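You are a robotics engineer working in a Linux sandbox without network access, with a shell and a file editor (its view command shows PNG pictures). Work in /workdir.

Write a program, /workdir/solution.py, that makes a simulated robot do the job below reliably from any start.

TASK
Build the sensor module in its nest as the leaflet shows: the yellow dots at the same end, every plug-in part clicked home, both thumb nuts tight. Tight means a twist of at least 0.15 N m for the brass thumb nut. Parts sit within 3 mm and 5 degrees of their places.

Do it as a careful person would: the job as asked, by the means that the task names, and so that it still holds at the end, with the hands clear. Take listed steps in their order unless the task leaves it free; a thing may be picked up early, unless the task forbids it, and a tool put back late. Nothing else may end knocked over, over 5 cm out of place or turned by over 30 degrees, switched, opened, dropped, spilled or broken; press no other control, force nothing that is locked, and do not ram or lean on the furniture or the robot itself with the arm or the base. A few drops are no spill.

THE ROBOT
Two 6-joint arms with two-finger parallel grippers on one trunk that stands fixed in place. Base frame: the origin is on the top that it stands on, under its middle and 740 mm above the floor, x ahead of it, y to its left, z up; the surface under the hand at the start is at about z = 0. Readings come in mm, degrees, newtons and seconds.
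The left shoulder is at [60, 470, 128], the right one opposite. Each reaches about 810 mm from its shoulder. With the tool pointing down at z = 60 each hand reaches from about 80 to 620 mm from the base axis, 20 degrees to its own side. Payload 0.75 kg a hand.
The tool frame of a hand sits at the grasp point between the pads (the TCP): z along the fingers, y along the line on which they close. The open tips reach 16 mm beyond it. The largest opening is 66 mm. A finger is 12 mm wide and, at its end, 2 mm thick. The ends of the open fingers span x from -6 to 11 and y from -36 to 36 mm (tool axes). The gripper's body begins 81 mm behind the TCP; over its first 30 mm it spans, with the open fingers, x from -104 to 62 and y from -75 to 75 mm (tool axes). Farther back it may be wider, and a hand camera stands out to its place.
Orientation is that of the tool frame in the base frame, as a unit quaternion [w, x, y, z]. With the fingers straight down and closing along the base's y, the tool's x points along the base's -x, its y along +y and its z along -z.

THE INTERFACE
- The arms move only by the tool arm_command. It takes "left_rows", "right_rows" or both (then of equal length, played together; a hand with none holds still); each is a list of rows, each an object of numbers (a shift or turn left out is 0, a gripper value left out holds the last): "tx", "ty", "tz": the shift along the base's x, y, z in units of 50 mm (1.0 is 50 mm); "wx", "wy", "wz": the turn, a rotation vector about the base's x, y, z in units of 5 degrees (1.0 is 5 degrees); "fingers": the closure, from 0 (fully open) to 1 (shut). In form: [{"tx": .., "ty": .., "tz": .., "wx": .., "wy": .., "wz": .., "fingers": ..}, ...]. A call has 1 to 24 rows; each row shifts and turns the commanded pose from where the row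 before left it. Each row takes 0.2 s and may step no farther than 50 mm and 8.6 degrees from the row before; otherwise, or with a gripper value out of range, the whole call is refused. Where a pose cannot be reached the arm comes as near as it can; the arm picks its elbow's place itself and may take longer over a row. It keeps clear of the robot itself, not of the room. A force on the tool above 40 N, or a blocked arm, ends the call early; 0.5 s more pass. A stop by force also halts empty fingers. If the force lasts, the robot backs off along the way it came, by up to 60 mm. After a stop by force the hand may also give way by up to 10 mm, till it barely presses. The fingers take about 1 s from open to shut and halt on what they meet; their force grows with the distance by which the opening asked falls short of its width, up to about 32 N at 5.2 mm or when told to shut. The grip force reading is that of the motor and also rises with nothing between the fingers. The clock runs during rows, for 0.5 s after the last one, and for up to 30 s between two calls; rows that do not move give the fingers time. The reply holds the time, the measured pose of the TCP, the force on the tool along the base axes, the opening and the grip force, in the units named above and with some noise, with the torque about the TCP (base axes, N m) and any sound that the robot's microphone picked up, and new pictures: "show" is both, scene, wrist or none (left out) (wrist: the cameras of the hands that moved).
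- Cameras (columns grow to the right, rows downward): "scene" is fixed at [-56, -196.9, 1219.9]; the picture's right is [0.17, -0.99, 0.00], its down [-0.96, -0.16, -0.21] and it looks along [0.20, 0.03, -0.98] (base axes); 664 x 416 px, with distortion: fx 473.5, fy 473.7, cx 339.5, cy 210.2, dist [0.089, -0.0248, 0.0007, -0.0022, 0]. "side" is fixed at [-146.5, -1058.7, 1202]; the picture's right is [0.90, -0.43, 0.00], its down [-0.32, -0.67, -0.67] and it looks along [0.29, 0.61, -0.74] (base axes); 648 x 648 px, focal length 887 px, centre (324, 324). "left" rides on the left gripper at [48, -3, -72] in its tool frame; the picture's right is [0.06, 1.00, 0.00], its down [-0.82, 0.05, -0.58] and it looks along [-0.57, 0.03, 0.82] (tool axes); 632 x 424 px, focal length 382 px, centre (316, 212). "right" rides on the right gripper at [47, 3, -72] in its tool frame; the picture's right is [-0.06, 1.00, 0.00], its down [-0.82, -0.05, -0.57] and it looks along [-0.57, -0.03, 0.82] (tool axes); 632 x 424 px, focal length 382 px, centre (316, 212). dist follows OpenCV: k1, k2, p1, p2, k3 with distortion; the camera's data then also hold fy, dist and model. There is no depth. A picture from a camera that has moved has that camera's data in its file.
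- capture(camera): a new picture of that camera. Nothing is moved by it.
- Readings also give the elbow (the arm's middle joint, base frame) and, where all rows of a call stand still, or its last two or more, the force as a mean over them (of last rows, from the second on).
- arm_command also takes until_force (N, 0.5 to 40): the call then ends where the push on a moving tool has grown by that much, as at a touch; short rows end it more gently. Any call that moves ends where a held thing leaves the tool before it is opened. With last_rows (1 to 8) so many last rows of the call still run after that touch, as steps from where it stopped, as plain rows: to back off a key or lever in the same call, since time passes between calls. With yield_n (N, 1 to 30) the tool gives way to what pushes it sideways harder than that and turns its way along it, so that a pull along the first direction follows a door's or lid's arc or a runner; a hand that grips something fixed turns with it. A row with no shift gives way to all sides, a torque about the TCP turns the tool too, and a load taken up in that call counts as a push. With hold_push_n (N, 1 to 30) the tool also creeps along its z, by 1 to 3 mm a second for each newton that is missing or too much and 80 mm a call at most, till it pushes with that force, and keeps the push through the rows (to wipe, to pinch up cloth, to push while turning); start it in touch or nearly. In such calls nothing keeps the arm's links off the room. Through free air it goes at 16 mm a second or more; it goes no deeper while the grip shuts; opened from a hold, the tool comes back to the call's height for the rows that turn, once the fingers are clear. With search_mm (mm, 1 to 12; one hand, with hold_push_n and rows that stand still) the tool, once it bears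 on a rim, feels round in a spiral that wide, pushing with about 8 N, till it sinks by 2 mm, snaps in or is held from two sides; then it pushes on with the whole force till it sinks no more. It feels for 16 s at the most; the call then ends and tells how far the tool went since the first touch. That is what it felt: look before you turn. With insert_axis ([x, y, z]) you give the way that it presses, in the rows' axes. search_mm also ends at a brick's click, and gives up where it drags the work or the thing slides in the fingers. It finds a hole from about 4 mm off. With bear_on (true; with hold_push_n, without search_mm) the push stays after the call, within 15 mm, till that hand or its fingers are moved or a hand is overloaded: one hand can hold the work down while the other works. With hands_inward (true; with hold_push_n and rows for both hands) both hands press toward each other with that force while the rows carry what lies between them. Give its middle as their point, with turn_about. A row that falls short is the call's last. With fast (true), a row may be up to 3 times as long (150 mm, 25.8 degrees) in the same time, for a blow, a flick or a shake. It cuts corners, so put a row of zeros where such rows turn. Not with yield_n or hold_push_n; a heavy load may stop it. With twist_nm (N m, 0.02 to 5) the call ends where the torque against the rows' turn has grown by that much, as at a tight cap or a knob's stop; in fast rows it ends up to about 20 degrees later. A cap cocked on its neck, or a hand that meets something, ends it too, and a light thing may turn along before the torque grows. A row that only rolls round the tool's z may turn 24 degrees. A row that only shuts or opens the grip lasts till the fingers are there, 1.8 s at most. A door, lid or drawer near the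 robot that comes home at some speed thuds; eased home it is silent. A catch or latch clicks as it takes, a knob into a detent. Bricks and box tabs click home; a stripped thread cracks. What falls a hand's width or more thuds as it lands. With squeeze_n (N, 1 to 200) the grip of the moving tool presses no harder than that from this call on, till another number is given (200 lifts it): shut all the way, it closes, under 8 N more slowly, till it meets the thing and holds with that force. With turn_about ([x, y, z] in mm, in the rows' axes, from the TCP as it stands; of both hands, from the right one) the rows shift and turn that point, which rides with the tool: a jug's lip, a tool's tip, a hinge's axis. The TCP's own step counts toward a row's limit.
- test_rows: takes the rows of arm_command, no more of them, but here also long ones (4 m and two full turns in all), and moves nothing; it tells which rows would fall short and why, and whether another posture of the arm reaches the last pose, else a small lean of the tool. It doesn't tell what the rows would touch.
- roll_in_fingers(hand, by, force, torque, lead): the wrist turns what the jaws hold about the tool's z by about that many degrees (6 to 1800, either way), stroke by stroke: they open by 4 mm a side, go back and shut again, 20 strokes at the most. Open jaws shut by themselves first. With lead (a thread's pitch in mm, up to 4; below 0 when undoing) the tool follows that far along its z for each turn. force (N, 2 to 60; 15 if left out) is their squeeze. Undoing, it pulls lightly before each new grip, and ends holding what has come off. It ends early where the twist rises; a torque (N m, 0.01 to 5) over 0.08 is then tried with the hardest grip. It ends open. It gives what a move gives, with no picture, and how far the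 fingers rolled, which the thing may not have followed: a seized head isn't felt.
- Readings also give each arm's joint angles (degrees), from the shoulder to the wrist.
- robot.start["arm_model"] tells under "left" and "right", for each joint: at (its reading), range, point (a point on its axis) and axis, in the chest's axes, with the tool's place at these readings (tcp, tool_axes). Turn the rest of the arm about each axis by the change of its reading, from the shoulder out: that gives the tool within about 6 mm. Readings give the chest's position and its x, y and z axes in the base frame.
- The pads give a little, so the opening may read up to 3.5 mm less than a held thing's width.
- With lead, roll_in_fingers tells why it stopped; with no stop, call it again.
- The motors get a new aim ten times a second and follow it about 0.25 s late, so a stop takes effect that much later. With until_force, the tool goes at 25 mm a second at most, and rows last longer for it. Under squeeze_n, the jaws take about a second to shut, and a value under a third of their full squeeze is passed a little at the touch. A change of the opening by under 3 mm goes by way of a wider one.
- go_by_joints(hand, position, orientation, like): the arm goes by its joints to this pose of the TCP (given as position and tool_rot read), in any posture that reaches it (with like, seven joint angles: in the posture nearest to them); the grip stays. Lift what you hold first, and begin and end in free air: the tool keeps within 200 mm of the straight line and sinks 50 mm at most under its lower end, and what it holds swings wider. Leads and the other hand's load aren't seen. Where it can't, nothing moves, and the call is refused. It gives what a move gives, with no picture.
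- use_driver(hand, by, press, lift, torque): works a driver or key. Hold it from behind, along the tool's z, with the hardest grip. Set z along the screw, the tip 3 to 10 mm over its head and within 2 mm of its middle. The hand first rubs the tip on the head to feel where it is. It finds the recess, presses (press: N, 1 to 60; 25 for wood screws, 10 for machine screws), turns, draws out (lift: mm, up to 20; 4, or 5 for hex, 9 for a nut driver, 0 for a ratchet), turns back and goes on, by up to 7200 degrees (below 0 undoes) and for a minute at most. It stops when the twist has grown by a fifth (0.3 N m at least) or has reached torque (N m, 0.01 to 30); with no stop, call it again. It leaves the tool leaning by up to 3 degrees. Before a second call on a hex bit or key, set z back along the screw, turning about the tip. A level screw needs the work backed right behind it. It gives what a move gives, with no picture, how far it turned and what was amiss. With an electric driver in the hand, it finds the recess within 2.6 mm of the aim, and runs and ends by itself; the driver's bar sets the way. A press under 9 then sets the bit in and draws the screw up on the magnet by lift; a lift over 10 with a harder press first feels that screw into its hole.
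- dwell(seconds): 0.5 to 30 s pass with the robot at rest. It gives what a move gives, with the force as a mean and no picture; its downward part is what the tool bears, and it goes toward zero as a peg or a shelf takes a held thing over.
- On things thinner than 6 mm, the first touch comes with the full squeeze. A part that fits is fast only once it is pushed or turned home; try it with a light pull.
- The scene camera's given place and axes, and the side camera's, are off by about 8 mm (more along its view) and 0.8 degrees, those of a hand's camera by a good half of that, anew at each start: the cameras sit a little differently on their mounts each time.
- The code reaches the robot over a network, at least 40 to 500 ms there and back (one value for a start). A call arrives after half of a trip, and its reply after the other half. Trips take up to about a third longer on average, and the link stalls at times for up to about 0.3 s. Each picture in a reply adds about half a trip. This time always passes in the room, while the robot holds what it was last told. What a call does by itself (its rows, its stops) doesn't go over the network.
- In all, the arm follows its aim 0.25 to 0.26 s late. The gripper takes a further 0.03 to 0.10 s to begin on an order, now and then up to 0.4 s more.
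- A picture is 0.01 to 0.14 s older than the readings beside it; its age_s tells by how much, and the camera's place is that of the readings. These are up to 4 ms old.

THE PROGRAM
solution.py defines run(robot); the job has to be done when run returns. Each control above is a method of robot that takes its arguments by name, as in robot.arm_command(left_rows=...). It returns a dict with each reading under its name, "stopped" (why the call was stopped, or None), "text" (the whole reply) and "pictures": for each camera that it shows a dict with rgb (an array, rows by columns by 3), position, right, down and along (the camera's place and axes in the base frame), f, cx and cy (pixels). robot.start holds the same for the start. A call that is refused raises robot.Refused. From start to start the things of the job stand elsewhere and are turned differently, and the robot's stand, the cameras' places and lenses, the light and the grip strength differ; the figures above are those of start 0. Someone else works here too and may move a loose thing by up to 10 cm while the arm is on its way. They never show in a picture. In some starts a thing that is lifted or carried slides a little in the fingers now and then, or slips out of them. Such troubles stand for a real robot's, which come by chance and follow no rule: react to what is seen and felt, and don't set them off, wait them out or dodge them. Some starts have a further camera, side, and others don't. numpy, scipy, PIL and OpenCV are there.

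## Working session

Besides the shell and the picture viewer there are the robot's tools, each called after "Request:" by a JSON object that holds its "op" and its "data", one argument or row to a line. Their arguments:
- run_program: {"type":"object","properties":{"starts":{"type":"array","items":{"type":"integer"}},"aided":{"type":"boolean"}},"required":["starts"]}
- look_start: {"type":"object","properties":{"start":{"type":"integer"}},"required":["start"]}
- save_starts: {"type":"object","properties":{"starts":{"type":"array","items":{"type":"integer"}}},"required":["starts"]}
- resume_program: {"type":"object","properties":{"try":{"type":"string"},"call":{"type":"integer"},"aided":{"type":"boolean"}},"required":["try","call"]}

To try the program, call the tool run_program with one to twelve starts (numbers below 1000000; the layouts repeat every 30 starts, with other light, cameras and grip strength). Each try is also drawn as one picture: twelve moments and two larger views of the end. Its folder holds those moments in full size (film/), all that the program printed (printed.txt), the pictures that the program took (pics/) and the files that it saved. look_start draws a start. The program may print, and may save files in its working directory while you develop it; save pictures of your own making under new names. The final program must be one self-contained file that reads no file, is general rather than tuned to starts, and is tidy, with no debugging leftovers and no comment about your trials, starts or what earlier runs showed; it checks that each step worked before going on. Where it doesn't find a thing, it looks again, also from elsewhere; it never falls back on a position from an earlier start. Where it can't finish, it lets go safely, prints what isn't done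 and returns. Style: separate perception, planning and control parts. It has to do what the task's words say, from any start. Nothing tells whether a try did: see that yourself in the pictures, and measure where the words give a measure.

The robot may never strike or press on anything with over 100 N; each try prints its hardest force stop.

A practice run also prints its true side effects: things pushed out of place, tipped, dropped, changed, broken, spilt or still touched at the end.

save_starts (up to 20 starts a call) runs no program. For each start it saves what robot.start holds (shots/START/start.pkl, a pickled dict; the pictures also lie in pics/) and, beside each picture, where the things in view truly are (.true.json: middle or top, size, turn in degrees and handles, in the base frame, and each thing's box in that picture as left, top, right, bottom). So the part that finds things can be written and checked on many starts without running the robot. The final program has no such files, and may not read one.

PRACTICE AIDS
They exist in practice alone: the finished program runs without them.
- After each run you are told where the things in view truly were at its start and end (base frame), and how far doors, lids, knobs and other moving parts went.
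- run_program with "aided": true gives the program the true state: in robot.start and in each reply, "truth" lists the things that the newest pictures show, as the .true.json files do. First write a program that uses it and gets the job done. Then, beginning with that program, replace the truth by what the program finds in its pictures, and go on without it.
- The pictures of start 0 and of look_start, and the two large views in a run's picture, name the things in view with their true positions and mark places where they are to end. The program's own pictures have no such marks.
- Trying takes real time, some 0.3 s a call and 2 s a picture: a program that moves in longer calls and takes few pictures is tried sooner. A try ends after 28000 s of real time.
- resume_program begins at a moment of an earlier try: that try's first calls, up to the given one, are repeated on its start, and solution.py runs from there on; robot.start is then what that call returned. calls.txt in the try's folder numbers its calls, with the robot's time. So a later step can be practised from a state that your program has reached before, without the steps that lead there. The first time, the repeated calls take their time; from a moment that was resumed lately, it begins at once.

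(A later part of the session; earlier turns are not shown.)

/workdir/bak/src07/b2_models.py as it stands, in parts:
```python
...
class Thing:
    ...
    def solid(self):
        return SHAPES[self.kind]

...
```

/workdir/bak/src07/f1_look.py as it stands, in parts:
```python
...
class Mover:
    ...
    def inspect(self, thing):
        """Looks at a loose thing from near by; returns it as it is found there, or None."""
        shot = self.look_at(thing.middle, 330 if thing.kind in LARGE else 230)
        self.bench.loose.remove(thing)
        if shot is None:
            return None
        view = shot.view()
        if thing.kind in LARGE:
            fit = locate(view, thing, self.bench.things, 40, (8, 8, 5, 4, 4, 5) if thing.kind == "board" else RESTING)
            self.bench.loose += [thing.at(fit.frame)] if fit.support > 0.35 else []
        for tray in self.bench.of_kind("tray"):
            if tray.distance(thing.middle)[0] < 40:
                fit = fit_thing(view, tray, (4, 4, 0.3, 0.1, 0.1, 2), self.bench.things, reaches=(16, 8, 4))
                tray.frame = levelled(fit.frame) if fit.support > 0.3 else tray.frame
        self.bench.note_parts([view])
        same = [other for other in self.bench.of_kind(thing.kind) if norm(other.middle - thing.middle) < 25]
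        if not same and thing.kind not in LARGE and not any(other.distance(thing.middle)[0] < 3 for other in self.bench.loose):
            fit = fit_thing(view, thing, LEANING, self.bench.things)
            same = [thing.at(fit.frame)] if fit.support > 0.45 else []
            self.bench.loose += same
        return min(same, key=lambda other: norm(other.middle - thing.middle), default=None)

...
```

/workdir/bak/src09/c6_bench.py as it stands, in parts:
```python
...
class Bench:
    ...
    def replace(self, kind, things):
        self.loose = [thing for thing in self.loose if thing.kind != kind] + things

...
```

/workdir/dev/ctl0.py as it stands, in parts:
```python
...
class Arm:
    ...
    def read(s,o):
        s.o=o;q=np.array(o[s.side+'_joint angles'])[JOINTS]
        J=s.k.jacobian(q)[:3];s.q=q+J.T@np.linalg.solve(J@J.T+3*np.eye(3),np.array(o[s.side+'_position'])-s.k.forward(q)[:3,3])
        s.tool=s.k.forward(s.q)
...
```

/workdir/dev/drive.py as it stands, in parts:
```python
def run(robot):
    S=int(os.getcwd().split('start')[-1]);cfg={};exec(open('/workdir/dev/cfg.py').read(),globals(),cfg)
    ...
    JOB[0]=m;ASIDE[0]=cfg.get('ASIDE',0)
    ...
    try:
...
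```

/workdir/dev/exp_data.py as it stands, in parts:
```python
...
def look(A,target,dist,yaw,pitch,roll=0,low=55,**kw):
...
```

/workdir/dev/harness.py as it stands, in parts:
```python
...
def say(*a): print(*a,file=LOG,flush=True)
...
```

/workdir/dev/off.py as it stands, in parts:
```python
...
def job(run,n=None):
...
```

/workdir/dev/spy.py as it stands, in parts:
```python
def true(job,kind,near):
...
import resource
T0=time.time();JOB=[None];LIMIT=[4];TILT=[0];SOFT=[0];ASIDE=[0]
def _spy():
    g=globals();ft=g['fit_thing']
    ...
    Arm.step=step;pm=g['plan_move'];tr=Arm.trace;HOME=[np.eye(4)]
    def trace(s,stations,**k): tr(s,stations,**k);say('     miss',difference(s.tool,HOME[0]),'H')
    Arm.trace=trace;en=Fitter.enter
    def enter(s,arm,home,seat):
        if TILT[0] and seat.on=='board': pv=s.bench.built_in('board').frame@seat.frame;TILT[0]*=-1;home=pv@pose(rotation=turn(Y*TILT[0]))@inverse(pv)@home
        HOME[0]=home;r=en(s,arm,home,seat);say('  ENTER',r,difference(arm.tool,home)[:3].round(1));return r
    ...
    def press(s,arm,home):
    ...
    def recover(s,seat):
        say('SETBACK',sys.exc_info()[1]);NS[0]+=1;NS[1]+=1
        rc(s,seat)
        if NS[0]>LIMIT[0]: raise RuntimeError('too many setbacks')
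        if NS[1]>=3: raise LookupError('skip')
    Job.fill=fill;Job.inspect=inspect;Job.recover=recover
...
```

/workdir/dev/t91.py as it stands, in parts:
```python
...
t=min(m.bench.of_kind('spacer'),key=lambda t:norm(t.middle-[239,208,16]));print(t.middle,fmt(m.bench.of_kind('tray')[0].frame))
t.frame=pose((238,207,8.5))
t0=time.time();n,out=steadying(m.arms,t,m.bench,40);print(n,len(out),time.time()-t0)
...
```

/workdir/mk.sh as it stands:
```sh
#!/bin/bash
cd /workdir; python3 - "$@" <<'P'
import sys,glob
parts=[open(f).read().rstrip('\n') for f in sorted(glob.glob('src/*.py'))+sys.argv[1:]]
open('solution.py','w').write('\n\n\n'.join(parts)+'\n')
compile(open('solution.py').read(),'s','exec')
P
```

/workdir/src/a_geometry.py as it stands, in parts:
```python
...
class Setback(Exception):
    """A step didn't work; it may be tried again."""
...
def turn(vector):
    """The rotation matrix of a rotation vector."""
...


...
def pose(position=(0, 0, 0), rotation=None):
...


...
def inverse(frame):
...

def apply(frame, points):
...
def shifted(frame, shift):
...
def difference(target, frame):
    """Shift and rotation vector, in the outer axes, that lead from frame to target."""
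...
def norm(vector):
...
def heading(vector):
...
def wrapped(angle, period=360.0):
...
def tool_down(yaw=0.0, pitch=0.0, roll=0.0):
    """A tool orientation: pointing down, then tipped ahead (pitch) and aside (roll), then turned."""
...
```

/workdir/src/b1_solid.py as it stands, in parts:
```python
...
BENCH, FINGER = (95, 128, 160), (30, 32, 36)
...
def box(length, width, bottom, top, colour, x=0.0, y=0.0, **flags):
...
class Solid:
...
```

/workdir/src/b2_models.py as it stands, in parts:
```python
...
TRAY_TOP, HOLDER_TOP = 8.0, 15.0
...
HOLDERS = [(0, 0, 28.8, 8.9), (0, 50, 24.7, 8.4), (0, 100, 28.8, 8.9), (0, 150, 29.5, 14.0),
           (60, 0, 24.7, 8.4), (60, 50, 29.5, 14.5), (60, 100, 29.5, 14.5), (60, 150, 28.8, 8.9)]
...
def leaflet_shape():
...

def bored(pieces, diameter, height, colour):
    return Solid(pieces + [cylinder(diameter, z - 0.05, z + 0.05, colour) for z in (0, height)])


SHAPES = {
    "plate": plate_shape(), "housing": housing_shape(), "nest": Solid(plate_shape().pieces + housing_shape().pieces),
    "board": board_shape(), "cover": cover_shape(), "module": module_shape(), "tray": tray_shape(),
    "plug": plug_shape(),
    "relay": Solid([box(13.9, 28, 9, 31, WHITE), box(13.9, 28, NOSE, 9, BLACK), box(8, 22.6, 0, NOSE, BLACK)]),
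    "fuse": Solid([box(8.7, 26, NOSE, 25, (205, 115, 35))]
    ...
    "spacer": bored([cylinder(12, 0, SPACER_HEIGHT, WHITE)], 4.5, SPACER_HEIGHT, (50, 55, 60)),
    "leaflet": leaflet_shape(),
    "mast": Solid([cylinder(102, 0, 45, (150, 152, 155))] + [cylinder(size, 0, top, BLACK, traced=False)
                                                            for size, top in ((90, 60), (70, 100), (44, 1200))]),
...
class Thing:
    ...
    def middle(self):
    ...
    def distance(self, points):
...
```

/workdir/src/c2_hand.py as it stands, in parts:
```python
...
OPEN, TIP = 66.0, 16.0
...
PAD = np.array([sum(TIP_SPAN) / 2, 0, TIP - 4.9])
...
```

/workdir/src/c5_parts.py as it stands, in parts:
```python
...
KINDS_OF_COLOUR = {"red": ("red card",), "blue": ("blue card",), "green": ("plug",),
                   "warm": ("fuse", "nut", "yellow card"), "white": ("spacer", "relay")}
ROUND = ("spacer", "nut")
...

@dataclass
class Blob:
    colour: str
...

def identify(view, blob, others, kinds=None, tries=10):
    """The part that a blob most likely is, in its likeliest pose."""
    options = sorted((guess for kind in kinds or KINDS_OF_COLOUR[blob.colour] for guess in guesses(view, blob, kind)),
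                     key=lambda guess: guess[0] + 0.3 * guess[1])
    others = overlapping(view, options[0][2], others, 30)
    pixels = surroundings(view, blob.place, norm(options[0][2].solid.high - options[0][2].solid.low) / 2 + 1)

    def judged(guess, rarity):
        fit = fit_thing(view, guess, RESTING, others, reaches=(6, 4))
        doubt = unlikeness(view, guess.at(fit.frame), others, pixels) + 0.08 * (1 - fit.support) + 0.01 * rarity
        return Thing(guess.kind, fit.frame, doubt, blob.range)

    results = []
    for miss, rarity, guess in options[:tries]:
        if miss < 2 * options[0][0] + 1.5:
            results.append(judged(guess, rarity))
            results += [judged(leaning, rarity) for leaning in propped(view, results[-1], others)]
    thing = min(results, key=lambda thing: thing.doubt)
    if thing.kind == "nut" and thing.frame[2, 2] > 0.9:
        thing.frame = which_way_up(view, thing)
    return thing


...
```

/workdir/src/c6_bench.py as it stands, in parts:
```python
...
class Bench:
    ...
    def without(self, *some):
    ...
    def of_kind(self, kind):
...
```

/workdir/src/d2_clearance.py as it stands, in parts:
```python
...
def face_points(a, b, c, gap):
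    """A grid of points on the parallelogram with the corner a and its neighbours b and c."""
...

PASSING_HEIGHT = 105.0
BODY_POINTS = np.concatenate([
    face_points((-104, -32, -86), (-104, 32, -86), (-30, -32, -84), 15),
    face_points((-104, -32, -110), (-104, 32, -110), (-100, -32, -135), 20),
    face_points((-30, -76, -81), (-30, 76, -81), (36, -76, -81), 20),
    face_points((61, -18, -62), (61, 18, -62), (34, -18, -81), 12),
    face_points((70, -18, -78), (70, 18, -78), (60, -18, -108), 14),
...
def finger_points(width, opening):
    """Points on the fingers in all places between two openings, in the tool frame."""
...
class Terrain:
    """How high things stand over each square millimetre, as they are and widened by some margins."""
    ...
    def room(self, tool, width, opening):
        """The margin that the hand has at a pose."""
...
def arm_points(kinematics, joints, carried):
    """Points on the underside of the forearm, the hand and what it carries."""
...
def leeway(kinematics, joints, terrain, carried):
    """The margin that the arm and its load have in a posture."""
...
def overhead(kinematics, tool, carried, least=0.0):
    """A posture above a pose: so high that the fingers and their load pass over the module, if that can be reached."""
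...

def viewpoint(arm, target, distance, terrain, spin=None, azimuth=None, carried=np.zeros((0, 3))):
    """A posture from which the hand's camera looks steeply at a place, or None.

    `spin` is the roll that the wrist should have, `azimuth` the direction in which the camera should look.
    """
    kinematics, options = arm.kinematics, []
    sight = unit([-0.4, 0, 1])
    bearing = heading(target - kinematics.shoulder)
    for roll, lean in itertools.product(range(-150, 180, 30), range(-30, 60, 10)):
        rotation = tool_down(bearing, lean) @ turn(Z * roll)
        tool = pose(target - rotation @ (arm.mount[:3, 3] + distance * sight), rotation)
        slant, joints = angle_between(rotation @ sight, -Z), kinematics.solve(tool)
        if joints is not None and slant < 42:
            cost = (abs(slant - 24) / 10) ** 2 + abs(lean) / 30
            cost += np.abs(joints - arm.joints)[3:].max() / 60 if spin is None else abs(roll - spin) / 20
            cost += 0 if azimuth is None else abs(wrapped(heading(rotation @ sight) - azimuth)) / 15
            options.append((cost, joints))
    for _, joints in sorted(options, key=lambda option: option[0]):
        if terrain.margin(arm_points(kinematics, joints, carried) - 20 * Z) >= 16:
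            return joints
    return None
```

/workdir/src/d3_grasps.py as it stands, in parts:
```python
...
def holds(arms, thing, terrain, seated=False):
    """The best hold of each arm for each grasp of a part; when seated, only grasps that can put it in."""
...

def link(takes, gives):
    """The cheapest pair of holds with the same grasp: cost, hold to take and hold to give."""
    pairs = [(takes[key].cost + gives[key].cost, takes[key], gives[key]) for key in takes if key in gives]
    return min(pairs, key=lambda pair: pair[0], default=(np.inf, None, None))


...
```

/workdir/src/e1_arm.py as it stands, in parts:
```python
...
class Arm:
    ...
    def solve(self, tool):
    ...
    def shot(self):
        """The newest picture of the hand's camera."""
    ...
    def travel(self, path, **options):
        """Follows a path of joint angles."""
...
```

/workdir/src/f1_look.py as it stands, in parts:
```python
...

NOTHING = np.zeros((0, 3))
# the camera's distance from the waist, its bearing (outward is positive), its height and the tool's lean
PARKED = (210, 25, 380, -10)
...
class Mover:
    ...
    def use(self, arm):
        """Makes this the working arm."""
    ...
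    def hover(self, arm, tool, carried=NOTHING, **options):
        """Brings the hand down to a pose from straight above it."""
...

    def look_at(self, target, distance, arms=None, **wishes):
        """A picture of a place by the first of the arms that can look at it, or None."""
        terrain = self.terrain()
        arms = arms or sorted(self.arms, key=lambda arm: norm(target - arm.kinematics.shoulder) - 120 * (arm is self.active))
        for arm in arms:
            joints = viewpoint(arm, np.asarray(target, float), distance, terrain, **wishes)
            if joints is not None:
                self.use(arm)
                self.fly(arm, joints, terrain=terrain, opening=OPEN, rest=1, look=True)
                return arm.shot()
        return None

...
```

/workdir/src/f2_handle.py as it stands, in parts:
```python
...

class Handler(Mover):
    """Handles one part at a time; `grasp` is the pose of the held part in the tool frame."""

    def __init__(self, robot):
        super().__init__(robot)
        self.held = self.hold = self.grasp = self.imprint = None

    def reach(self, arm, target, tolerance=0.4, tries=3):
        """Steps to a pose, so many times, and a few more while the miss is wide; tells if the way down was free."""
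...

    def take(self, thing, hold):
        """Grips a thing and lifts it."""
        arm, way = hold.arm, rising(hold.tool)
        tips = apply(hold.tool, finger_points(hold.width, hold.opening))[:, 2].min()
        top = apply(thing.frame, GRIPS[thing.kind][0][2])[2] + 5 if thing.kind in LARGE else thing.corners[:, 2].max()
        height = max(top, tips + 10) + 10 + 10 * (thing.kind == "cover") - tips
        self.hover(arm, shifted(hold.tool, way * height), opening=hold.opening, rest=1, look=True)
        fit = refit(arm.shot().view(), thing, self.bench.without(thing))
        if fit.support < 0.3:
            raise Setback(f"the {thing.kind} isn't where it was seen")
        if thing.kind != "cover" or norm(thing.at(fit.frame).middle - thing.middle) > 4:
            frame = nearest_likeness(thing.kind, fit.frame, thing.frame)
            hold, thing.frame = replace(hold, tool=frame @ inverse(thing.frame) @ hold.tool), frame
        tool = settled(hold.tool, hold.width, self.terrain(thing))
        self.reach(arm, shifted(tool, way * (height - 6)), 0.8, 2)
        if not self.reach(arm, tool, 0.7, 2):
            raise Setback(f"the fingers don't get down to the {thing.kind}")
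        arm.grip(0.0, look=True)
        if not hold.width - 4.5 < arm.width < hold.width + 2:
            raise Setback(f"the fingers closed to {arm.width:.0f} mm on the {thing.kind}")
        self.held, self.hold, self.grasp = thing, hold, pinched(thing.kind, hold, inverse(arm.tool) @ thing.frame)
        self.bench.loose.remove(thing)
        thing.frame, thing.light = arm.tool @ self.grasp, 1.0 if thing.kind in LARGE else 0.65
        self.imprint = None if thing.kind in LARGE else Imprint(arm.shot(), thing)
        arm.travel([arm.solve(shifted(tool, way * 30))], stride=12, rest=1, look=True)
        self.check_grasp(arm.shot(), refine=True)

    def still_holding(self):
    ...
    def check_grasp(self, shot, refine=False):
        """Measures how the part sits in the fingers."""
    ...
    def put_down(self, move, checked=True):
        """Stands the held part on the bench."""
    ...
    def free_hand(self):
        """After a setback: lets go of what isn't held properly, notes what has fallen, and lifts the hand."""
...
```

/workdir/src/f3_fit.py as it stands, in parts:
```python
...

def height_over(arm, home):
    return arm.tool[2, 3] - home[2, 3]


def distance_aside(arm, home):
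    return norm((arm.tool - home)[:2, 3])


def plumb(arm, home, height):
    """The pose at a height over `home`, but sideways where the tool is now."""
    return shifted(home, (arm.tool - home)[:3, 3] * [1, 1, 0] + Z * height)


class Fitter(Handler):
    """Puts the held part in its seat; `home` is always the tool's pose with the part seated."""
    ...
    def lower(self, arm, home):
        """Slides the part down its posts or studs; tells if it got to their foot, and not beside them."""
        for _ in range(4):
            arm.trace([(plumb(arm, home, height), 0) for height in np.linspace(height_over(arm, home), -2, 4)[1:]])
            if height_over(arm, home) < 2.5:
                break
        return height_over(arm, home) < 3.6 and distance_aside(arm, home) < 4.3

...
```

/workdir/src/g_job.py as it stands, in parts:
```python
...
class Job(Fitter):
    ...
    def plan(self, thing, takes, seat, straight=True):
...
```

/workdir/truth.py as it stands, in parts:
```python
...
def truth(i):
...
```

```bash
cd /workdir && cat > dev/steady.py <<'P'
def hand_shape():
    """A shut hand in its tool frame, with some room to spare."""
    fingers = [box(22 + 0.57 * back, 16 + 0.9 * back, TIP - back, TIP - back + 22, FINGER, PAD[0] - 0.08 * back) for back in (22, 44, 66, 88)]
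    return Solid(fingers + [box(82, 168, -120, -73, FINGER, 3), box(190, 80, -143, -62, FINGER, -17), box(106, 106, -330, -111, FINGER)])
SHAPES['hand']=hand_shape()

def wedged(thing, tray):
    """Whether a ring-shaped part stands in the walls of one of the tray's holders."""
    place, holders = apply(inverse(tray.frame), thing.middle)[:2], np.array(HOLDERS)
    return thing.kind in ROUND and bool((np.abs(place - holders[:, :2]) < holders[:, 2:] / 2 + 2.5).all(1).any())


def leverage(tray, pulled, pressed):
    """How many times harder than a pull on the tray a press must be, for it not to tip over any of its edges."""
    edges = np.array([tray.solid.low[:2], tray.solid.high[:2]])
    pulled, pressed = (np.abs(apply(inverse(tray.frame), point)[:2] - edges) for point in (pulled, pressed))
    return (pulled / pressed).max()


def steadying(arms, thing, bench, top=12):
    tray, terrain, options = bench.of_kind("tray")[0], Terrain(bench.things), []
    low, high = tray.solid.low + 8, tray.solid.high - 8
    tips = apply(tray.frame, face_points([*low[:2], TRAY_TOP], [high[0], low[1], TRAY_TOP], [low[0], high[1], TRAY_TOP], 13))
    for arm, tip in itertools.product(arms, tips):
        ratio, away = leverage(tray, thing.middle, tip), tip - thing.middle
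        if ratio < 1.7 and 45 < norm(away) < 110:
            for lean, aside, roll in itertools.product((33, 46), (-15, 0, 15), (0, 90, -90)):
                rotation = tool_down(heading(tip - arm.kinematics.shoulder) + aside, lean) @ turn(Z * roll)
                tool = pose(tip - rotation @ [PAD[0], 0, TIP], rotation)
                joints = arm.kinematics.solve(tool)
                if joints is not None and terrain.room(shifted(tool, 6 * Z), 0.0, 0.0) >= 4:
                    gap = Thing("hand", tool).distance(thing.middle + 100 * Z)[0]
                    options.append((4 * ratio + max(60 - joints[2], 0) / 10 + abs(aside) / 30 - min(gap, 80) / 10, arm, tool))
    out = []
    for cost, arm, tool in sorted(options, key=lambda option: option[0])[:top]:
        hand = Thing("hand", tool)
        other = next(other for other in arms if other is not arm)
        T = Terrain(bench.without(thing) + [hand])
        takes = holds([other], thing, T)
        takes = [h for h in takes.values() if leeway(other.kinematics, overhead(other.kinematics, h.tool, NOTHING), T, NOTHING) >= 0]
        if takes:
            hold = min(takes, key=lambda hold: hold.cost)
            out.append((cost + hold.cost, arm, tool, hand, hold))
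    return len(options), sorted(out, key=lambda o: o[0])
P
cd dev; sed -i 's/t.frame=pose((238,207,8.5))/t.frame=pose((236,205.5,8.3))/' t91.py; python3 t91.py
cd ..; python3 - <<'P'
import numpy as np
from truth import truth
H=np.array([(0, 0, 28.8, 8.9), (0, 50, 24.7, 8.4), (0, 100, 28.8, 8.9), (0, 150, 29.5, 14.0),(60, 0, 24.7, 8.4), (60, 50, 29.5, 14.5), (60, 100, 29.5, 14.5), (60, 150, 28.8, 8.9)])
for i in range(30):
    T=truth(i);r=[t for t in T if t['name'].startswith('red')];y=[t for t in T if t['name'].startswith('yellow')]
    if not r or not y: print(i,'?');continue
    o=np.array(r[0]['centre'][:2]);ey=(np.array(y[0]['centre'][:2])-o);ey/=np.linalg.norm(ey);ex=np.array([ey[1],-ey[0]])
    for t in T:
        if 'card' in t['name'] or t['name'] in('circuit board','clear cover'): continue
        p=np.array(t['centre'][:2])-o;p=np.array([p@ex,p@ey]);d=(np.abs(p-H[:,:2])-H[:,2:]/2).max(1)
        if d.min()<9: print(i,t['name'],p.round(),'d',d.min().round(1),'tilt',t['tilt'],t['foot_top_z'])
P
```

```text
[235.9  206.11  15.05] [237.2 151.6   0. ] tilt0.0 yaw-0.0
93 24 3.3663265705108643
4.0 right [305. 176.   8.] [65. 50. 63. 33. 26. 46.] 1.63 ('left', 0, np.int64(20)) 1.4 [-0.06 -0.34 -0.94] [-0.16 -0.93  0.34] 25.0
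4.1 right [305. 176.   8.] [  65.   49.   64.   33.   26. -133.] 1.63 ('left', 0, np.int64(20)) 1.4 [-0.06 -0.34 -0.94] [-0.16 -0.93  0.34] 23.0
5.0 right [305. 176.   8.] [69. 48. 66.  1. 19. 89.] 1.63 ('left', 0, np.int64(30)) 2.4 [-0.25 -0.43 -0.87] [-0.43 -0.75  0.5 ] 28.0
5.1 right [293. 176.   8.] [66. 49. 65. 34. 26. 45.] 1.5 ('left', 0, np.int64(30)) 2.4 [-0.25 -0.43 -0.87] [-0.43 -0.75  0.5 ] 27.0
5.1 right [293. 176.   8.] [  66.   48.   66.   34.   25. -135.] 1.5 ('left', 0, np.int64(30)) 2.4 [-0.25 -0.43 -0.87] [-0.43 -0.75  0.5 ] 27.0
5.3 right [280. 176.   8.] [67. 48. 67. 35. 25. 44.] 1.5 ('left', 0, np.int64(30)) 2.4 [-0.25 -0.43 -0.87] [-0.43 -0.75  0.5 ] 24.0
5.4 right [280. 176.   8.] [  67.   48.   68.   35.   24. -136.] 1.5 ('left', 0, np.int64(30)) 2.4 [-0.25 -0.43 -0.87] [-0.43 -0.75  0.5 ] 24.0
6.6 right [305. 189.   8.] [65. 53. 58. 30. 29. 49.] 1.63 ('left', 0, np.int64(30)) 3.1 [-0.09 -0.49 -0.87] [-0.15 -0.85  0.5 ] 25.0
6.6 right [305. 189.   8.] [  66.   52.   59.   30.   28. -130.] 1.63 ('left', 0, np.int64(30)) 3.1 [-0.09 -0.49 -0.87] [-0.15 -0.85  0.5 ] 24.0
7.1 right [305. 176.   8.] [ 65.  50.  62.  32.  27. -42.] 1.63 ('left', 0, np.int64(30)) 3.8 [ 0.47 -0.17 -0.87] [ 0.81 -0.3   0.5 ] 36.0
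7.3 right [305. 176.   8.] [ 70.  48.  66.  -1.  19. -89.] 1.63 ('left', 0, np.int64(36)) 4.5 [-0.1  -0.58 -0.81] [-0.14 -0.8   0.59] 32.0
7.3 right [305. 176.   8.] [69. 49. 65. -0. 20.  0.] 1.63 ('left', 0, np.int64(30)) 4.4 [ 0.09 -0.49 -0.87] [ 0.15 -0.85  0.5 ] 27.0
7.6 right [293. 189.   8.] [66. 52. 60. 31. 28. 48.] 1.46 ('left', 0, np.int64(30)) 4.1 [ 0.47 -0.17 -0.87] [ 0.81 -0.3   0.5 ] 20.0
7.9 right [305. 189.   8.] [ 66.  53.  57.  29.  29. -39.] 1.63 ('left', 0, np.int64(30)) 3.8 [ 0.47 -0.17 -0.87] [ 0.81 -0.3   0.5 ] 31.0
8.0 right [293. 189.   8.] [  67.   51.   61.   31.   27. -131.] 1.46 ('left', 0, np.int64(36)) 4.5 [-0.1  -0.58 -0.81] [-0.14 -0.8   0.59] 27.0
2 spacer [-1. 53.] d -1.2 tilt 1 [9.0, 23.0]
5 terminal plug [60. 50.] d -7.2 tilt 0 [9.0, 32.0]
9 terminal plug [ 60. 100.] d -6.9 tilt 0 [9.0, 32.0]
10 terminal plug [80. 85.] d 7.8 tilt 9 [7.0, 32.0]
12 terminal plug [ 60. 100.] d -7.2 tilt 0 [9.0, 32.0]
17 terminal plug [60. 49.] d -6.7 tilt 0 [9.0, 32.0]
19 terminal plug [ 60. 100.] d -7.2 tilt 0 [9.0, 32.0]
24 terminal plug [60. 50.] d -7.2 tilt 0 [9.0, 32.0]
27 terminal plug [60. 50.] d -7.2 tilt 0 [9.0, 32.0]
```

```bash
cd /workdir && python3 - <<'P'
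import re
def sub(path,a,b):
    s=open(path).read();assert s.count(a)==1,(path,a,s.count(a));open(path,'w').write(s.replace(a,b))
sub('src/b2_models.py','''def bored(''','''def hand_shape():
    """A shut hand in its tool frame, with some room to spare."""
    fingers = [box(34 + 0.57 * back, 36 + 0.9 * back, -6 - back, 16 - back, FINGER, 2 - 0.08 * back) for back in (0, 22, 44, 66)]
    return Solid(fingers + [box(82, 168, -120, -73, FINGER, 3), box(190, 80, -143, -62, FINGER, -17),
                            box(106, 106, -330, -111, FINGER)])


def bored(''')
sub('src/b2_models.py','''    "leaflet": leaflet_shape(),
''','''    "leaflet": leaflet_shape(), "hand": hand_shape(),
''')
sub('src/c5_parts.py','''@dataclass
class Blob:''','''def wedged(thing, tray):
    """Whether a ring-shaped part stands in the walls of one of the tray's holders."""
    place, holders = apply(inverse(tray.frame), thing.middle)[:2], np.array(HOLDERS)
    return thing.kind in ROUND and bool((np.abs(place - holders[:, :2]) < holders[:, 2:] / 2 + 3).all(1).any())


@dataclass
class Blob:''')
sub('src/d3_grasps.py','''def link(takes, gives):''','''def leverage(tray, pulled, pressed):
    """How many times harder than a pull on the tray a press must be, for it not to tip over any of its edges."""
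    edges = np.array([tray.solid.low[:2], tray.solid.high[:2]])
    pulled, pressed = (np.abs(apply(inverse(tray.frame), point)[:2] - edges) for point in (pulled, pressed))
    return (pulled / pressed).max()


def presses(arm, tray, place, terrain):
    """The poses in which an arm's shut fingers can hold the tray down against a pull at a place, each with its cost."""
    low, high = tray.solid.low[:2] + 8, tray.solid.high[:2] - 8
    for tip in apply(tray.frame, face_points([*low, TRAY_TOP], [high[0], low[1], TRAY_TOP], [low[0], high[1], TRAY_TOP], 13)):
        ratio = leverage(tray, place, tip)
        if ratio > 1.7 or not 45 < norm(tip - place) < 110:
            continue
        for lean, aside, roll in itertools.product((33, 46), (-15, 0, 15), (0, 90, -90)):
            rotation = tool_down(heading(tip - arm.kinematics.shoulder) + aside, lean) @ turn(Z * roll)
            tool = pose(tip - rotation @ [PAD[0], 0, TIP], rotation)
            joints = arm.kinematics.solve(tool)
            if joints is not None and terrain.room(shifted(tool, 6 * Z), 0.0, 0.0) >= 4:
                gap = min(Thing("hand", tool).distance(place + 100 * Z)[0], 80)
                yield 8 * ratio + max(60 - joints[2], 0) / 10 + abs(aside) / 30 - gap / 10, tool


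def plan_pull(arms, thing, tray, bench):
    """For a wedged part: the arm that holds the tray down, the pose of its tool, and the other arm's hold of the part."""
    terrain, plans = Terrain(bench.things), []
    for helper, puller in (arms, arms[::-1]):
        for cost, tool in sorted(presses(helper, tray, thing.middle, terrain), key=lambda press: press[0])[:25]:
            narrowed = Terrain(bench.without(thing) + [Thing("hand", tool)])
            plans += [(cost + hold.cost, helper, tool, hold) for hold in holds([puller], thing, narrowed).values()
                      if leeway(puller.kinematics, overhead(puller.kinematics, hold.tool, NOTHING), narrowed, NOTHING) >= 0]
    if not plans:
        raise Setback(f"the {thing.kind} is wedged, and there is no room to hold the tray down")
    return min(plans, key=lambda plan: plan[0])[1:]


def link(takes, gives):''')
sub('src/f1_look.py','''NOTHING = np.zeros((0, 3))
''','')
sub('src/d2_clearance.py','''PASSING_HEIGHT = 105.0
''','''PASSING_HEIGHT = 105.0
NOTHING = np.zeros((0, 3))
''')
sub('src/d2_clearance.py','''def viewpoint(arm, target, distance, terrain, spin=None, azimuth=None, carried=np.zeros((0, 3))):
    """A posture from which the hand's camera looks steeply at a place, or None.

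    `spin` is the roll that the wrist should have, `azimuth` the direction in which the camera should look.
    """
''','''def viewpoint(arm, target, distance, terrain, spin=None):
    """A posture from which the hand's camera looks steeply at a place, or None; `spin` is the roll wished for."""
''')
sub('src/d2_clearance.py','''            cost += 0 if azimuth is None else abs(wrapped(heading(rotation @ sight) - azimuth)) / 15
''','')
sub('src/d2_clearance.py','arm_points(kinematics, joints, carried) - 20 * Z','arm_points(kinematics, joints, NOTHING) - 20 * Z')
sub('src/f1_look.py','def look_at(self, target, distance, arms=None, **wishes):','def look_at(self, target, distance, arms=None, spin=None):')
sub('src/f1_look.py','distance, terrain, **wishes)','distance, terrain, spin)')
sub('src/c5_parts.py','def identify(view, blob, others, kinds=None, tries=10):','def identify(view, blob, others, tries=10):')
sub('src/c5_parts.py','for kind in kinds or KINDS_OF_COLOUR[blob.colour]','for kind in KINDS_OF_COLOUR[blob.colour]')
helpers='''def height_over(arm, home):
    return arm.tool[2, 3] - home[2, 3]


def distance_aside(arm, home):
    return norm((arm.tool - home)[:2, 3])


def plumb(arm, home, height):
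    """The pose at a height over `home`, but sideways where the tool is now."""
    return shifted(home, (arm.tool - home)[:3, 3] * [1, 1, 0] + Z * height)


'''
sub('src/f3_fit.py',helpers,'')
sub('src/f2_handle.py','class Handler(Mover):','''# the forces with which a wedged part is pulled, one after the other, and with which the tray is held down meanwhile
PULLS, HOLD_DOWN = (7, 9, 11, 11, 13, 13, 15, 15, 17, 19), (2, 10, 18, 25)


'''+helpers+'class Handler(Mover):')
sub('src/f2_handle.py','''    def take(self, thing, hold):
        """Grips a thing and lifts it."""''','''    def take(self, thing, hold, pulls=()):
        """Grips a thing and lifts it; one that is stuck is first pulled with the given forces, till it comes."""''')
sub('src/f2_handle.py','''        arm.travel([arm.solve(shifted(tool, way * 30))], stride=12, rest=1, look=True)
        self.check_grasp(arm.shot(), refine=True)
''','''        for force in pulls:
            if height_over(arm, tool) < 14:
                arm.trace([(shifted(tool, Z * (height_over(arm, tool) + 1)), -force)] * 2, rest=20)
        arm.travel([arm.solve(shifted(tool, way * 30))], stride=12, rest=1, look=True)
        self.check_grasp(arm.shot(), refine=True)

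    def pull_out(self, thing, tray):
        """Takes a part that is wedged in the tray, while the other hand holds the tray down."""
        helper, tool, hold = plan_pull(self.arms, thing, tray, self.bench)
        self.hover(helper, shifted(tool, Z * 12), opening=0.0)
        self.reach(helper, shifted(tool, Z * 5), 0.8, 2)
        helper.trace([(shifted(tool, -Z * 0.5), force) for force in HOLD_DOWN], rest=2)
        self.bench.fixtures.append(Thing("hand", tool))
        self.active = hold.arm
        try:
            self.take(thing, hold, PULLS)
        finally:
            self.free_hand()
            self.use(helper)
            self.bench.fixtures.pop()
            self.use(hold.arm)
''')
sub('src/g_job.py','''        for _ in range(4):
            takes = holds(''','''        for tray in self.bench.of_kind("tray"):
            if wedged(thing, tray):
                self.pull_out(thing, tray)
                thing = self.put_down(self.plan(thing, {self.hold.key: self.hold}, seat, straight=False), checked=False)
        for _ in range(4):
            takes = holds(''')
P
grep -n "azimuth\|kinds=" src/*.py dev/spy.py; cat dev/cfg.py; cd dev; cat > t91.py <<'P'
from off import *
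import time
m=job('025_start2',28)
t=min(m.bench.of_kind('spacer'),key=lambda t:norm(t.middle-[239,208,16]));tray=m.bench.of_kind('tray')[0]
t.frame=pose((236,205.5,8.3));print(wedged(t,tray))
t0=time.time();a,T,hold=plan_pull(m.arms,t,tray,m.bench);print(time.time()-t0)
tip=apply(T,PAD[0]*X+TIP*Z)
other=np.vstack([apply(hold.tool,BODY_POINTS),apply(hold.tool,finger_points(12.,26.))]);mine=np.vstack([apply(T,BODY_POINTS),apply(T,finger_points(0.,0.))])
print(a.side,tip.round(),a.solve(T).round(),round(leverage(tray,t.middle,tip),2),hold.key,round(hold.cost,1),hold.tool[:3,2].round(2),hold.tool[:3,0].round(2),np.linalg.norm(other[:,None]-mine,axis=2).min().round())
P
python3 t91.py
```

```text
RESUME={}
STEPS=lambda s,S:s
LIMIT=8
SOFT=(98,)
True
2.9942924976348877
right [305. 176.   8.] [65. 50. 63. 33. 26. 46.] 1.63 ('left', 0, np.int64(20)) 1.4 [-0.06 -0.34 -0.94] [-0.16 -0.93  0.34] 25.0
```

```bash
cd /workdir && python3 - <<'P'
s=open('dev/spy.py').read()
s=s.replace("ASIDE=[0]\n","ASIDE=[0];SKIP=[3]\n").replace("if NS[1]>=3:","if NS[1]>=SKIP[0]:")
s=s.replace("    def trace(s,stations,**k): tr(s,stations,**k);say('     miss',difference(s.tool,HOME[0]),'H')",
"""    def trace(s,stations,**k):
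        if stations[-1][1]<0: k['look']=True
        tr(s,stations,**k);say('     miss',difference(s.tool,HOME[0]),'H')
        if stations[-1][1]<0: say('  PULL',stations[-1][1],s.tool[:3,3].round(1),JOB[0].robot.last['right_contact_force']);true(JOB[0],'spacer',s.tool[:3,3]);true(JOB[0],'red',s.tool[:3,3])""")
open('dev/spy.py','w').write(s)
s=open('dev/drive.py').read()
s=s.replace("        sv(m)\n","        sv(m);cfg.get('AFTER',lambda m,S:0)(m,S);SKIP[0]=cfg.get('SKIP',3)\n")
open('dev/drive.py','w').write(s)
open('dev/cfg.py','w').write('''RESUME={}
STEPS=lambda s,S:s[:1]
LIMIT=8
SKIP=8
def AFTER(m,S):
    fd=Job.find
    def find(s,kind,awkward=()):
        for t in s.bench.of_kind('spacer'):
            if norm(t.middle[:2]-[239,208])>30: t.doubt=30
        return fd(s,kind,awkward)
    Job.find=find
''')
P
./mk.sh dev/harness.py dev/spy.py dev/drive.py
```

```text
(no output)
```

Request:
{"op": "run_program", "data": {
  "starts": [122,152,182,212],
  "aided": true
}}

```text
start 122: the program ran to its end; ended at 399 s after 134 calls; force stops 2, the hardest at 40 N; side effects: none; picture: runs/039_start122/film.png
truly, at the start (base frame, mm): circuit board middle [47.0, -293.0, 5.0], turned 24.0 degrees; clear cover middle [374.0, -397.0, 28.0], turned -93.0 degrees; spacer middle [71.0, 68.0, 7.0], turned 140.0 degrees; spacer middle [239.0, 208.0, 16.0], turned 0.0 degrees; spacer middle [231.0, 113.0, 6.0], turned 3.0 degrees; spacer middle [166.0, 231.0, 7.0], turned 40.0 degrees; terminal plug middle [367.0, 289.0, 20.0], turned 148.0 degrees; blade fuse middle [331.0, 408.0, 5.0], turned -10.0 degrees; blade fuse middle [365.0, -1.0, 5.0], turned 73.0 degrees; relay middle [181.0, 383.0, 16.0], turned 19.0 degrees; red sensor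 card middle [240.0, 155.0, 25.0], turned -90.0 degrees; blue sensor card middle [300.0, 305.0, 25.0], turned -90.0 degrees; yellow sensor card middle [240.0, 255.0, 25.0], turned -90.0 degrees; terminal plug middle [355.0, 224.0, 20.0], turned -169.0 degrees; brass thumb nut middle [482.0, 275.0, 8.0], turned 168.0 degrees; brass thumb nut middle [394.0, 234.0, 16.0], turned 113.0 degrees
truly, at the end (base frame, mm): circuit board middle [47.0, -293.0, 5.0], turned 24.0 degrees; clear cover middle [374.0, -397.0, 28.0], turned -93.0 degrees; spacer middle [71.0, 68.0, 7.0], turned 140.0 degrees; spacer middle [84.0, -89.0, 7.0], turned -153.0 degrees; spacer middle [232.0, 103.0, 6.0], turned 1.0 degrees; spacer middle [255.0, -18.0, 35.0], turned -155.0 degrees; terminal plug middle [365.0, 283.0, 20.0], turned 148.0 degrees; blade fuse middle [331.0, 408.0, 5.0], turned -10.0 degrees; blade fuse middle [365.0, -1.0, 5.0], turned 73.0 degrees; relay middle [181.0, 383.0, 16.0], turned 19.0 degrees; red sensor card middle [241.0, 146.0, 25.0], turned -89.0 degrees; blue sensor card middle [298.0, 297.0, 25.0], turned -89.0 degrees; yellow sensor card middle [239.0, 245.0, 25.0], turned -88.0 degrees; terminal plug middle [353.0, 219.0, 20.0], turned -168.0 degrees; brass thumb nut middle [482.0, 275.0, 8.0], turned 168.0 degrees; brass thumb nut middle [392.0, 229.0, 16.0], turned 114.0 degrees
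spacer: the right arm stopped: stopped in row 6 (right hand): the force on the tool passed its limit at 40 N (the readings are from after the stop); the commanded pose is now the measured one
spacer: the left arm stopped: stopped in row 19 (left hand): the held thing left the tool; the commanded pose is now the measured one
spacer: the left arm stopped: stopped in row 1 (left hand): the force on the tool passed its limit at 40 N (the readings are from after the stop); the commanded pose is now the measured one
spacer: the fingers don't get down to the spacer

start 152: the program ran to its end; ended at 246 s after 89 calls; force stops 0; side effects: none; picture: runs/039_start152/film.png
truly, at the start (base frame, mm): circuit board middle [47.0, -293.0, 5.0], turned 24.0 degrees; clear cover middle [374.0, -397.0, 28.0], turned -93.0 degrees; spacer middle [71.0, 68.0, 7.0], turned 140.0 degrees; spacer middle [239.0, 208.0, 16.0], turned 0.0 degrees; spacer middle [231.0, 113.0, 6.0], turned 3.0 degrees; spacer middle [166.0, 231.0, 7.0], turned 40.0 degrees; terminal plug middle [367.0, 289.0, 20.0], turned 148.0 degrees; blade fuse middle [331.0, 408.0, 5.0], turned -10.0 degrees; blade fuse middle [365.0, -1.0, 5.0], turned 73.0 degrees; relay middle [181.0, 383.0, 16.0], turned 19.0 degrees; red sensor card middle [240.0, 155.0, 25.0], turned -90.0 degrees; blue sensor card middle [300.0, 305.0, 25.0], turned -90.0 degrees; yellow sensor card middle [240.0, 255.0, 25.0], turned -90.0 degrees; terminal plug middle [355.0, 224.0, 20.0], turned -169.0 degrees; brass thumb nut middle [482.0, 275.0, 8.0], turned 168.0 degrees; brass thumb nut middle [394.0, 234.0, 16.0], turned 113.0 degrees
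truly, at the end (base frame, mm): circuit board middle [47.0, -293.0, 5.0], turned 24.0 degrees; clear cover middle [374.0, -397.0, 28.0], turned -93.0 degrees; spacer middle [71.0, 68.0, 7.0], turned 140.0 degrees; spacer middle [240.0, 200.0, 16.0], turned 1.0 degrees; spacer middle [233.0, 100.0, 6.0], turned 2.0 degrees; spacer middle [166.0, 231.0, 7.0], turned 40.0 degrees; terminal plug middle [367.0, 285.0, 20.0], turned 147.0 degrees; blade fuse middle [331.0, 408.0, 5.0], turned -10.0 degrees; blade fuse middle [365.0, -1.0, 5.0], turned 73.0 degrees; relay middle [181.0, 383.0, 16.0], turned 19.0 degrees; red sensor card middle [243.0, 143.0, 24.0], turned -89.0 degrees; blue sensor card middle [300.0, 295.0, 25.0], turned -88.0 degrees; yellow sensor card middle [239.0, 243.0, 25.0], turned -89.0 degrees; terminal plug middle [353.0, 221.0, 20.0], turned -170.0 degrees; brass thumb nut middle [482.0, 275.0, 8.0], turned 168.0 degrees; brass thumb nut middle [393.0, 230.0, 16.0], turned 109.0 degrees
spacer: the left arm stopped: stopped in row 10 (left hand): the held thing left the tool; the commanded pose is now the measured one
spacer: the right arm stopped: out of reach
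spacer: [ 324. -525.  401.] is out of reach
spacer: [ 324. -525.  401.] is out of reach
spacer: [ 324. -525.  401.] is out of reach
spacer: [ 324. -525.  401.] is out of reach
spacer: [ 324. -525.  401.] is out of reach
spacer: [ 324. -525.  401.] is out of reach
SKIP spacer skip

start 182: the program ran to its end; ended at 433 s after 150 calls; force stops 2, the hardest at 40 N; side effects: none; picture: runs/039_start182/film.png
truly, at the start (base frame, mm): circuit board middle [47.0, -293.0, 5.0], turned 24.0 degrees; clear cover middle [374.0, -398.0, 28.0], turned -93.0 degrees; spacer middle [71.0, 68.0, 7.0], turned 140.0 degrees; spacer middle [239.0, 208.0, 16.0], turned 0.0 degrees; spacer middle [231.0, 113.0, 6.0], turned 3.0 degrees; spacer middle [166.0, 231.0, 7.0], turned 40.0 degrees; terminal plug middle [367.0, 289.0, 20.0], turned 148.0 degrees; blade fuse middle [331.0, 408.0, 5.0], turned -10.0 degrees; blade fuse middle [365.0, -1.0, 5.0], turned 73.0 degrees; relay middle [181.0, 383.0, 16.0], turned 19.0 degrees; red sensor card middle [240.0, 155.0, 25.0], turned -90.0 degrees; blue sensor card middle [300.0, 305.0, 25.0], turned -90.0 degrees; yellow sensor card middle [240.0, 255.0, 25.0], turned -90.0 degrees; terminal plug middle [355.0, 224.0, 20.0], turned -169.0 degrees; brass thumb nut middle [482.0, 275.0, 8.0], turned 168.0 degrees; brass thumb nut middle [394.0, 234.0, 16.0], turned 113.0 degrees
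truly, at the end (base frame, mm): circuit board middle [47.0, -293.0, 5.0], turned 24.0 degrees; clear cover middle [374.0, -398.0, 28.0], turned -93.0 degrees; spacer middle [71.0, 68.0, 7.0], turned 140.0 degrees; spacer middle [228.0, 206.0, 18.0], turned 0.0 degrees; spacer middle [231.0, 100.0, 6.0], turned 1.0 degrees; spacer middle [166.0, 231.0, 7.0], turned 40.0 degrees; terminal plug middle [373.0, 280.0, 15.0], turned 145.0 degrees; blade fuse middle [331.0, 408.0, 5.0], turned -10.0 degrees; blade fuse middle [365.0, -1.0, 5.0], turned 73.0 degrees; relay middle [181.0, 383.0, 16.0], turned 19.0 degrees; red sensor card middle [234.0, 146.0, 18.0], turned 93.0 degrees; blue sensor card middle [288.0, 302.0, 25.0], turned -89.0 degrees; yellow sensor card middle [226.0, 232.0, 14.0], turned 60.0 degrees; terminal plug middle [358.0, 228.0, 15.0], turned -168.0 degrees; brass thumb nut middle [482.0, 275.0, 8.0], turned 168.0 degrees; brass thumb nut middle [384.0, 233.0, 16.0], turned 111.0 degrees
spacer: the right arm stopped: stopped in row 6 (right hand): the force on the tool passed its limit at 40 N (the readings are from after the stop); the commanded pose is now the measured one
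spacer: the left arm stopped: stopped in row 5 (left hand): the held thing left the tool; the commanded pose is now the measured one
spacer: the right arm stopped: out of reach
spacer: the left arm stopped: stopped in row 4 (left hand): the held thing left the tool; the commanded pose is now the measured one
spacer: the right arm stopped: out of reach
spacer: the left arm stopped: stopped in row 5 (left hand): the force on the tool passed its limit at 40 N (the readings are from after the stop); the commanded pose is now the measured one
spacer: the right arm stopped: out of reach
spacer: the spacer is wedged, and there is no room to hold the tray down
SKIP spacer skip

start 212: the program ran to its end; ended at 305 s after 108 calls; force stops 2, the hardest at 40 N; side effects: none; picture: runs/039_start212/film.png
truly, at the start (base frame, mm): circuit board middle [47.0, -293.0, 5.0], turned 24.0 degrees; clear cover middle [374.0, -397.0, 28.0], turned -93.0 degrees; spacer middle [71.0, 68.0, 7.0], turned 140.0 degrees; spacer middle [239.0, 208.0, 16.0], turned 0.0 degrees; spacer middle [231.0, 113.0, 6.0], turned 3.0 degrees; spacer middle [166.0, 231.0, 7.0], turned 40.0 degrees; terminal plug middle [367.0, 289.0, 20.0], turned 148.0 degrees; blade fuse middle [331.0, 408.0, 5.0], turned -10.0 degrees; blade fuse middle [365.0, -1.0, 5.0], turned 73.0 degrees; relay middle [181.0, 383.0, 16.0], turned 19.0 degrees; red sensor card middle [240.0, 155.0, 25.0], turned -90.0 degrees; blue sensor card middle [300.0, 305.0, 25.0], turned -90.0 degrees; yellow sensor card middle [240.0, 255.0, 25.0], turned -90.0 degrees; terminal plug middle [355.0, 224.0, 20.0], turned -169.0 degrees; brass thumb nut middle [482.0, 275.0, 8.0], turned 168.0 degrees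; brass thumb nut middle [394.0, 234.0, 16.0], turned 113.0 degrees
truly, at the end (base frame, mm): circuit board middle [47.0, -293.0, 5.0], turned 24.0 degrees; clear cover middle [374.0, -397.0, 28.0], turned -93.0 degrees; spacer middle [71.0, 68.0, 7.0], turned 140.0 degrees; spacer middle [220.0, 204.0, 18.0], turned 1.0 degrees; spacer middle [233.0, 103.0, 6.0], turned 1.0 degrees; spacer middle [166.0, 231.0, 7.0], turned 40.0 degrees; terminal plug middle [380.0, 286.0, 15.0], turned 143.0 degrees; blade fuse middle [331.0, 408.0, 5.0], turned -10.0 degrees; blade fuse middle [365.0, -1.0, 5.0], turned 73.0 degrees; relay middle [181.0, 383.0, 16.0], turned 19.0 degrees; red sensor card middle [227.0, 170.0, 12.0], turned 177.0 degrees; blue sensor card middle [280.0, 300.0, 25.0], turned -90.0 degrees; yellow sensor card middle [235.0, 271.0, 14.0], turned 22.0 degrees; terminal plug middle [358.0, 235.0, 15.0], turned -172.0 degrees; brass thumb nut middle [482.0, 275.0, 8.0], turned 168.0 degrees; brass thumb nut middle [385.0, 240.0, 16.0], turned 109.0 degrees
spacer: the right arm stopped: stopped in row 6 (right hand): the force on the tool passed its limit at 40 N (the readings are from after the stop); the commanded pose is now the measured one
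spacer: the right arm stopped: stopped in row 6 (right hand): the force on the tool passed its limit at 40 N (the readings are from after the stop); the commanded pose is now the measured one
spacer: the left arm stopped: stopped in row 11 (left hand): the held thing left the tool; the commanded pose is now the measured one
spacer: the spacer is wedged, and there is no room to hold the tray down
spacer: the spacer is wedged, and there is no room to hold the tray down
spacer: the left arm stopped: stopped in row 5 (left hand): the held thing left the tool; the commanded pose is now the measured one
spacer: no grasp brings the spacer to its place
spacer: no grasp brings the spacer to its place
SKIP spacer skip
```

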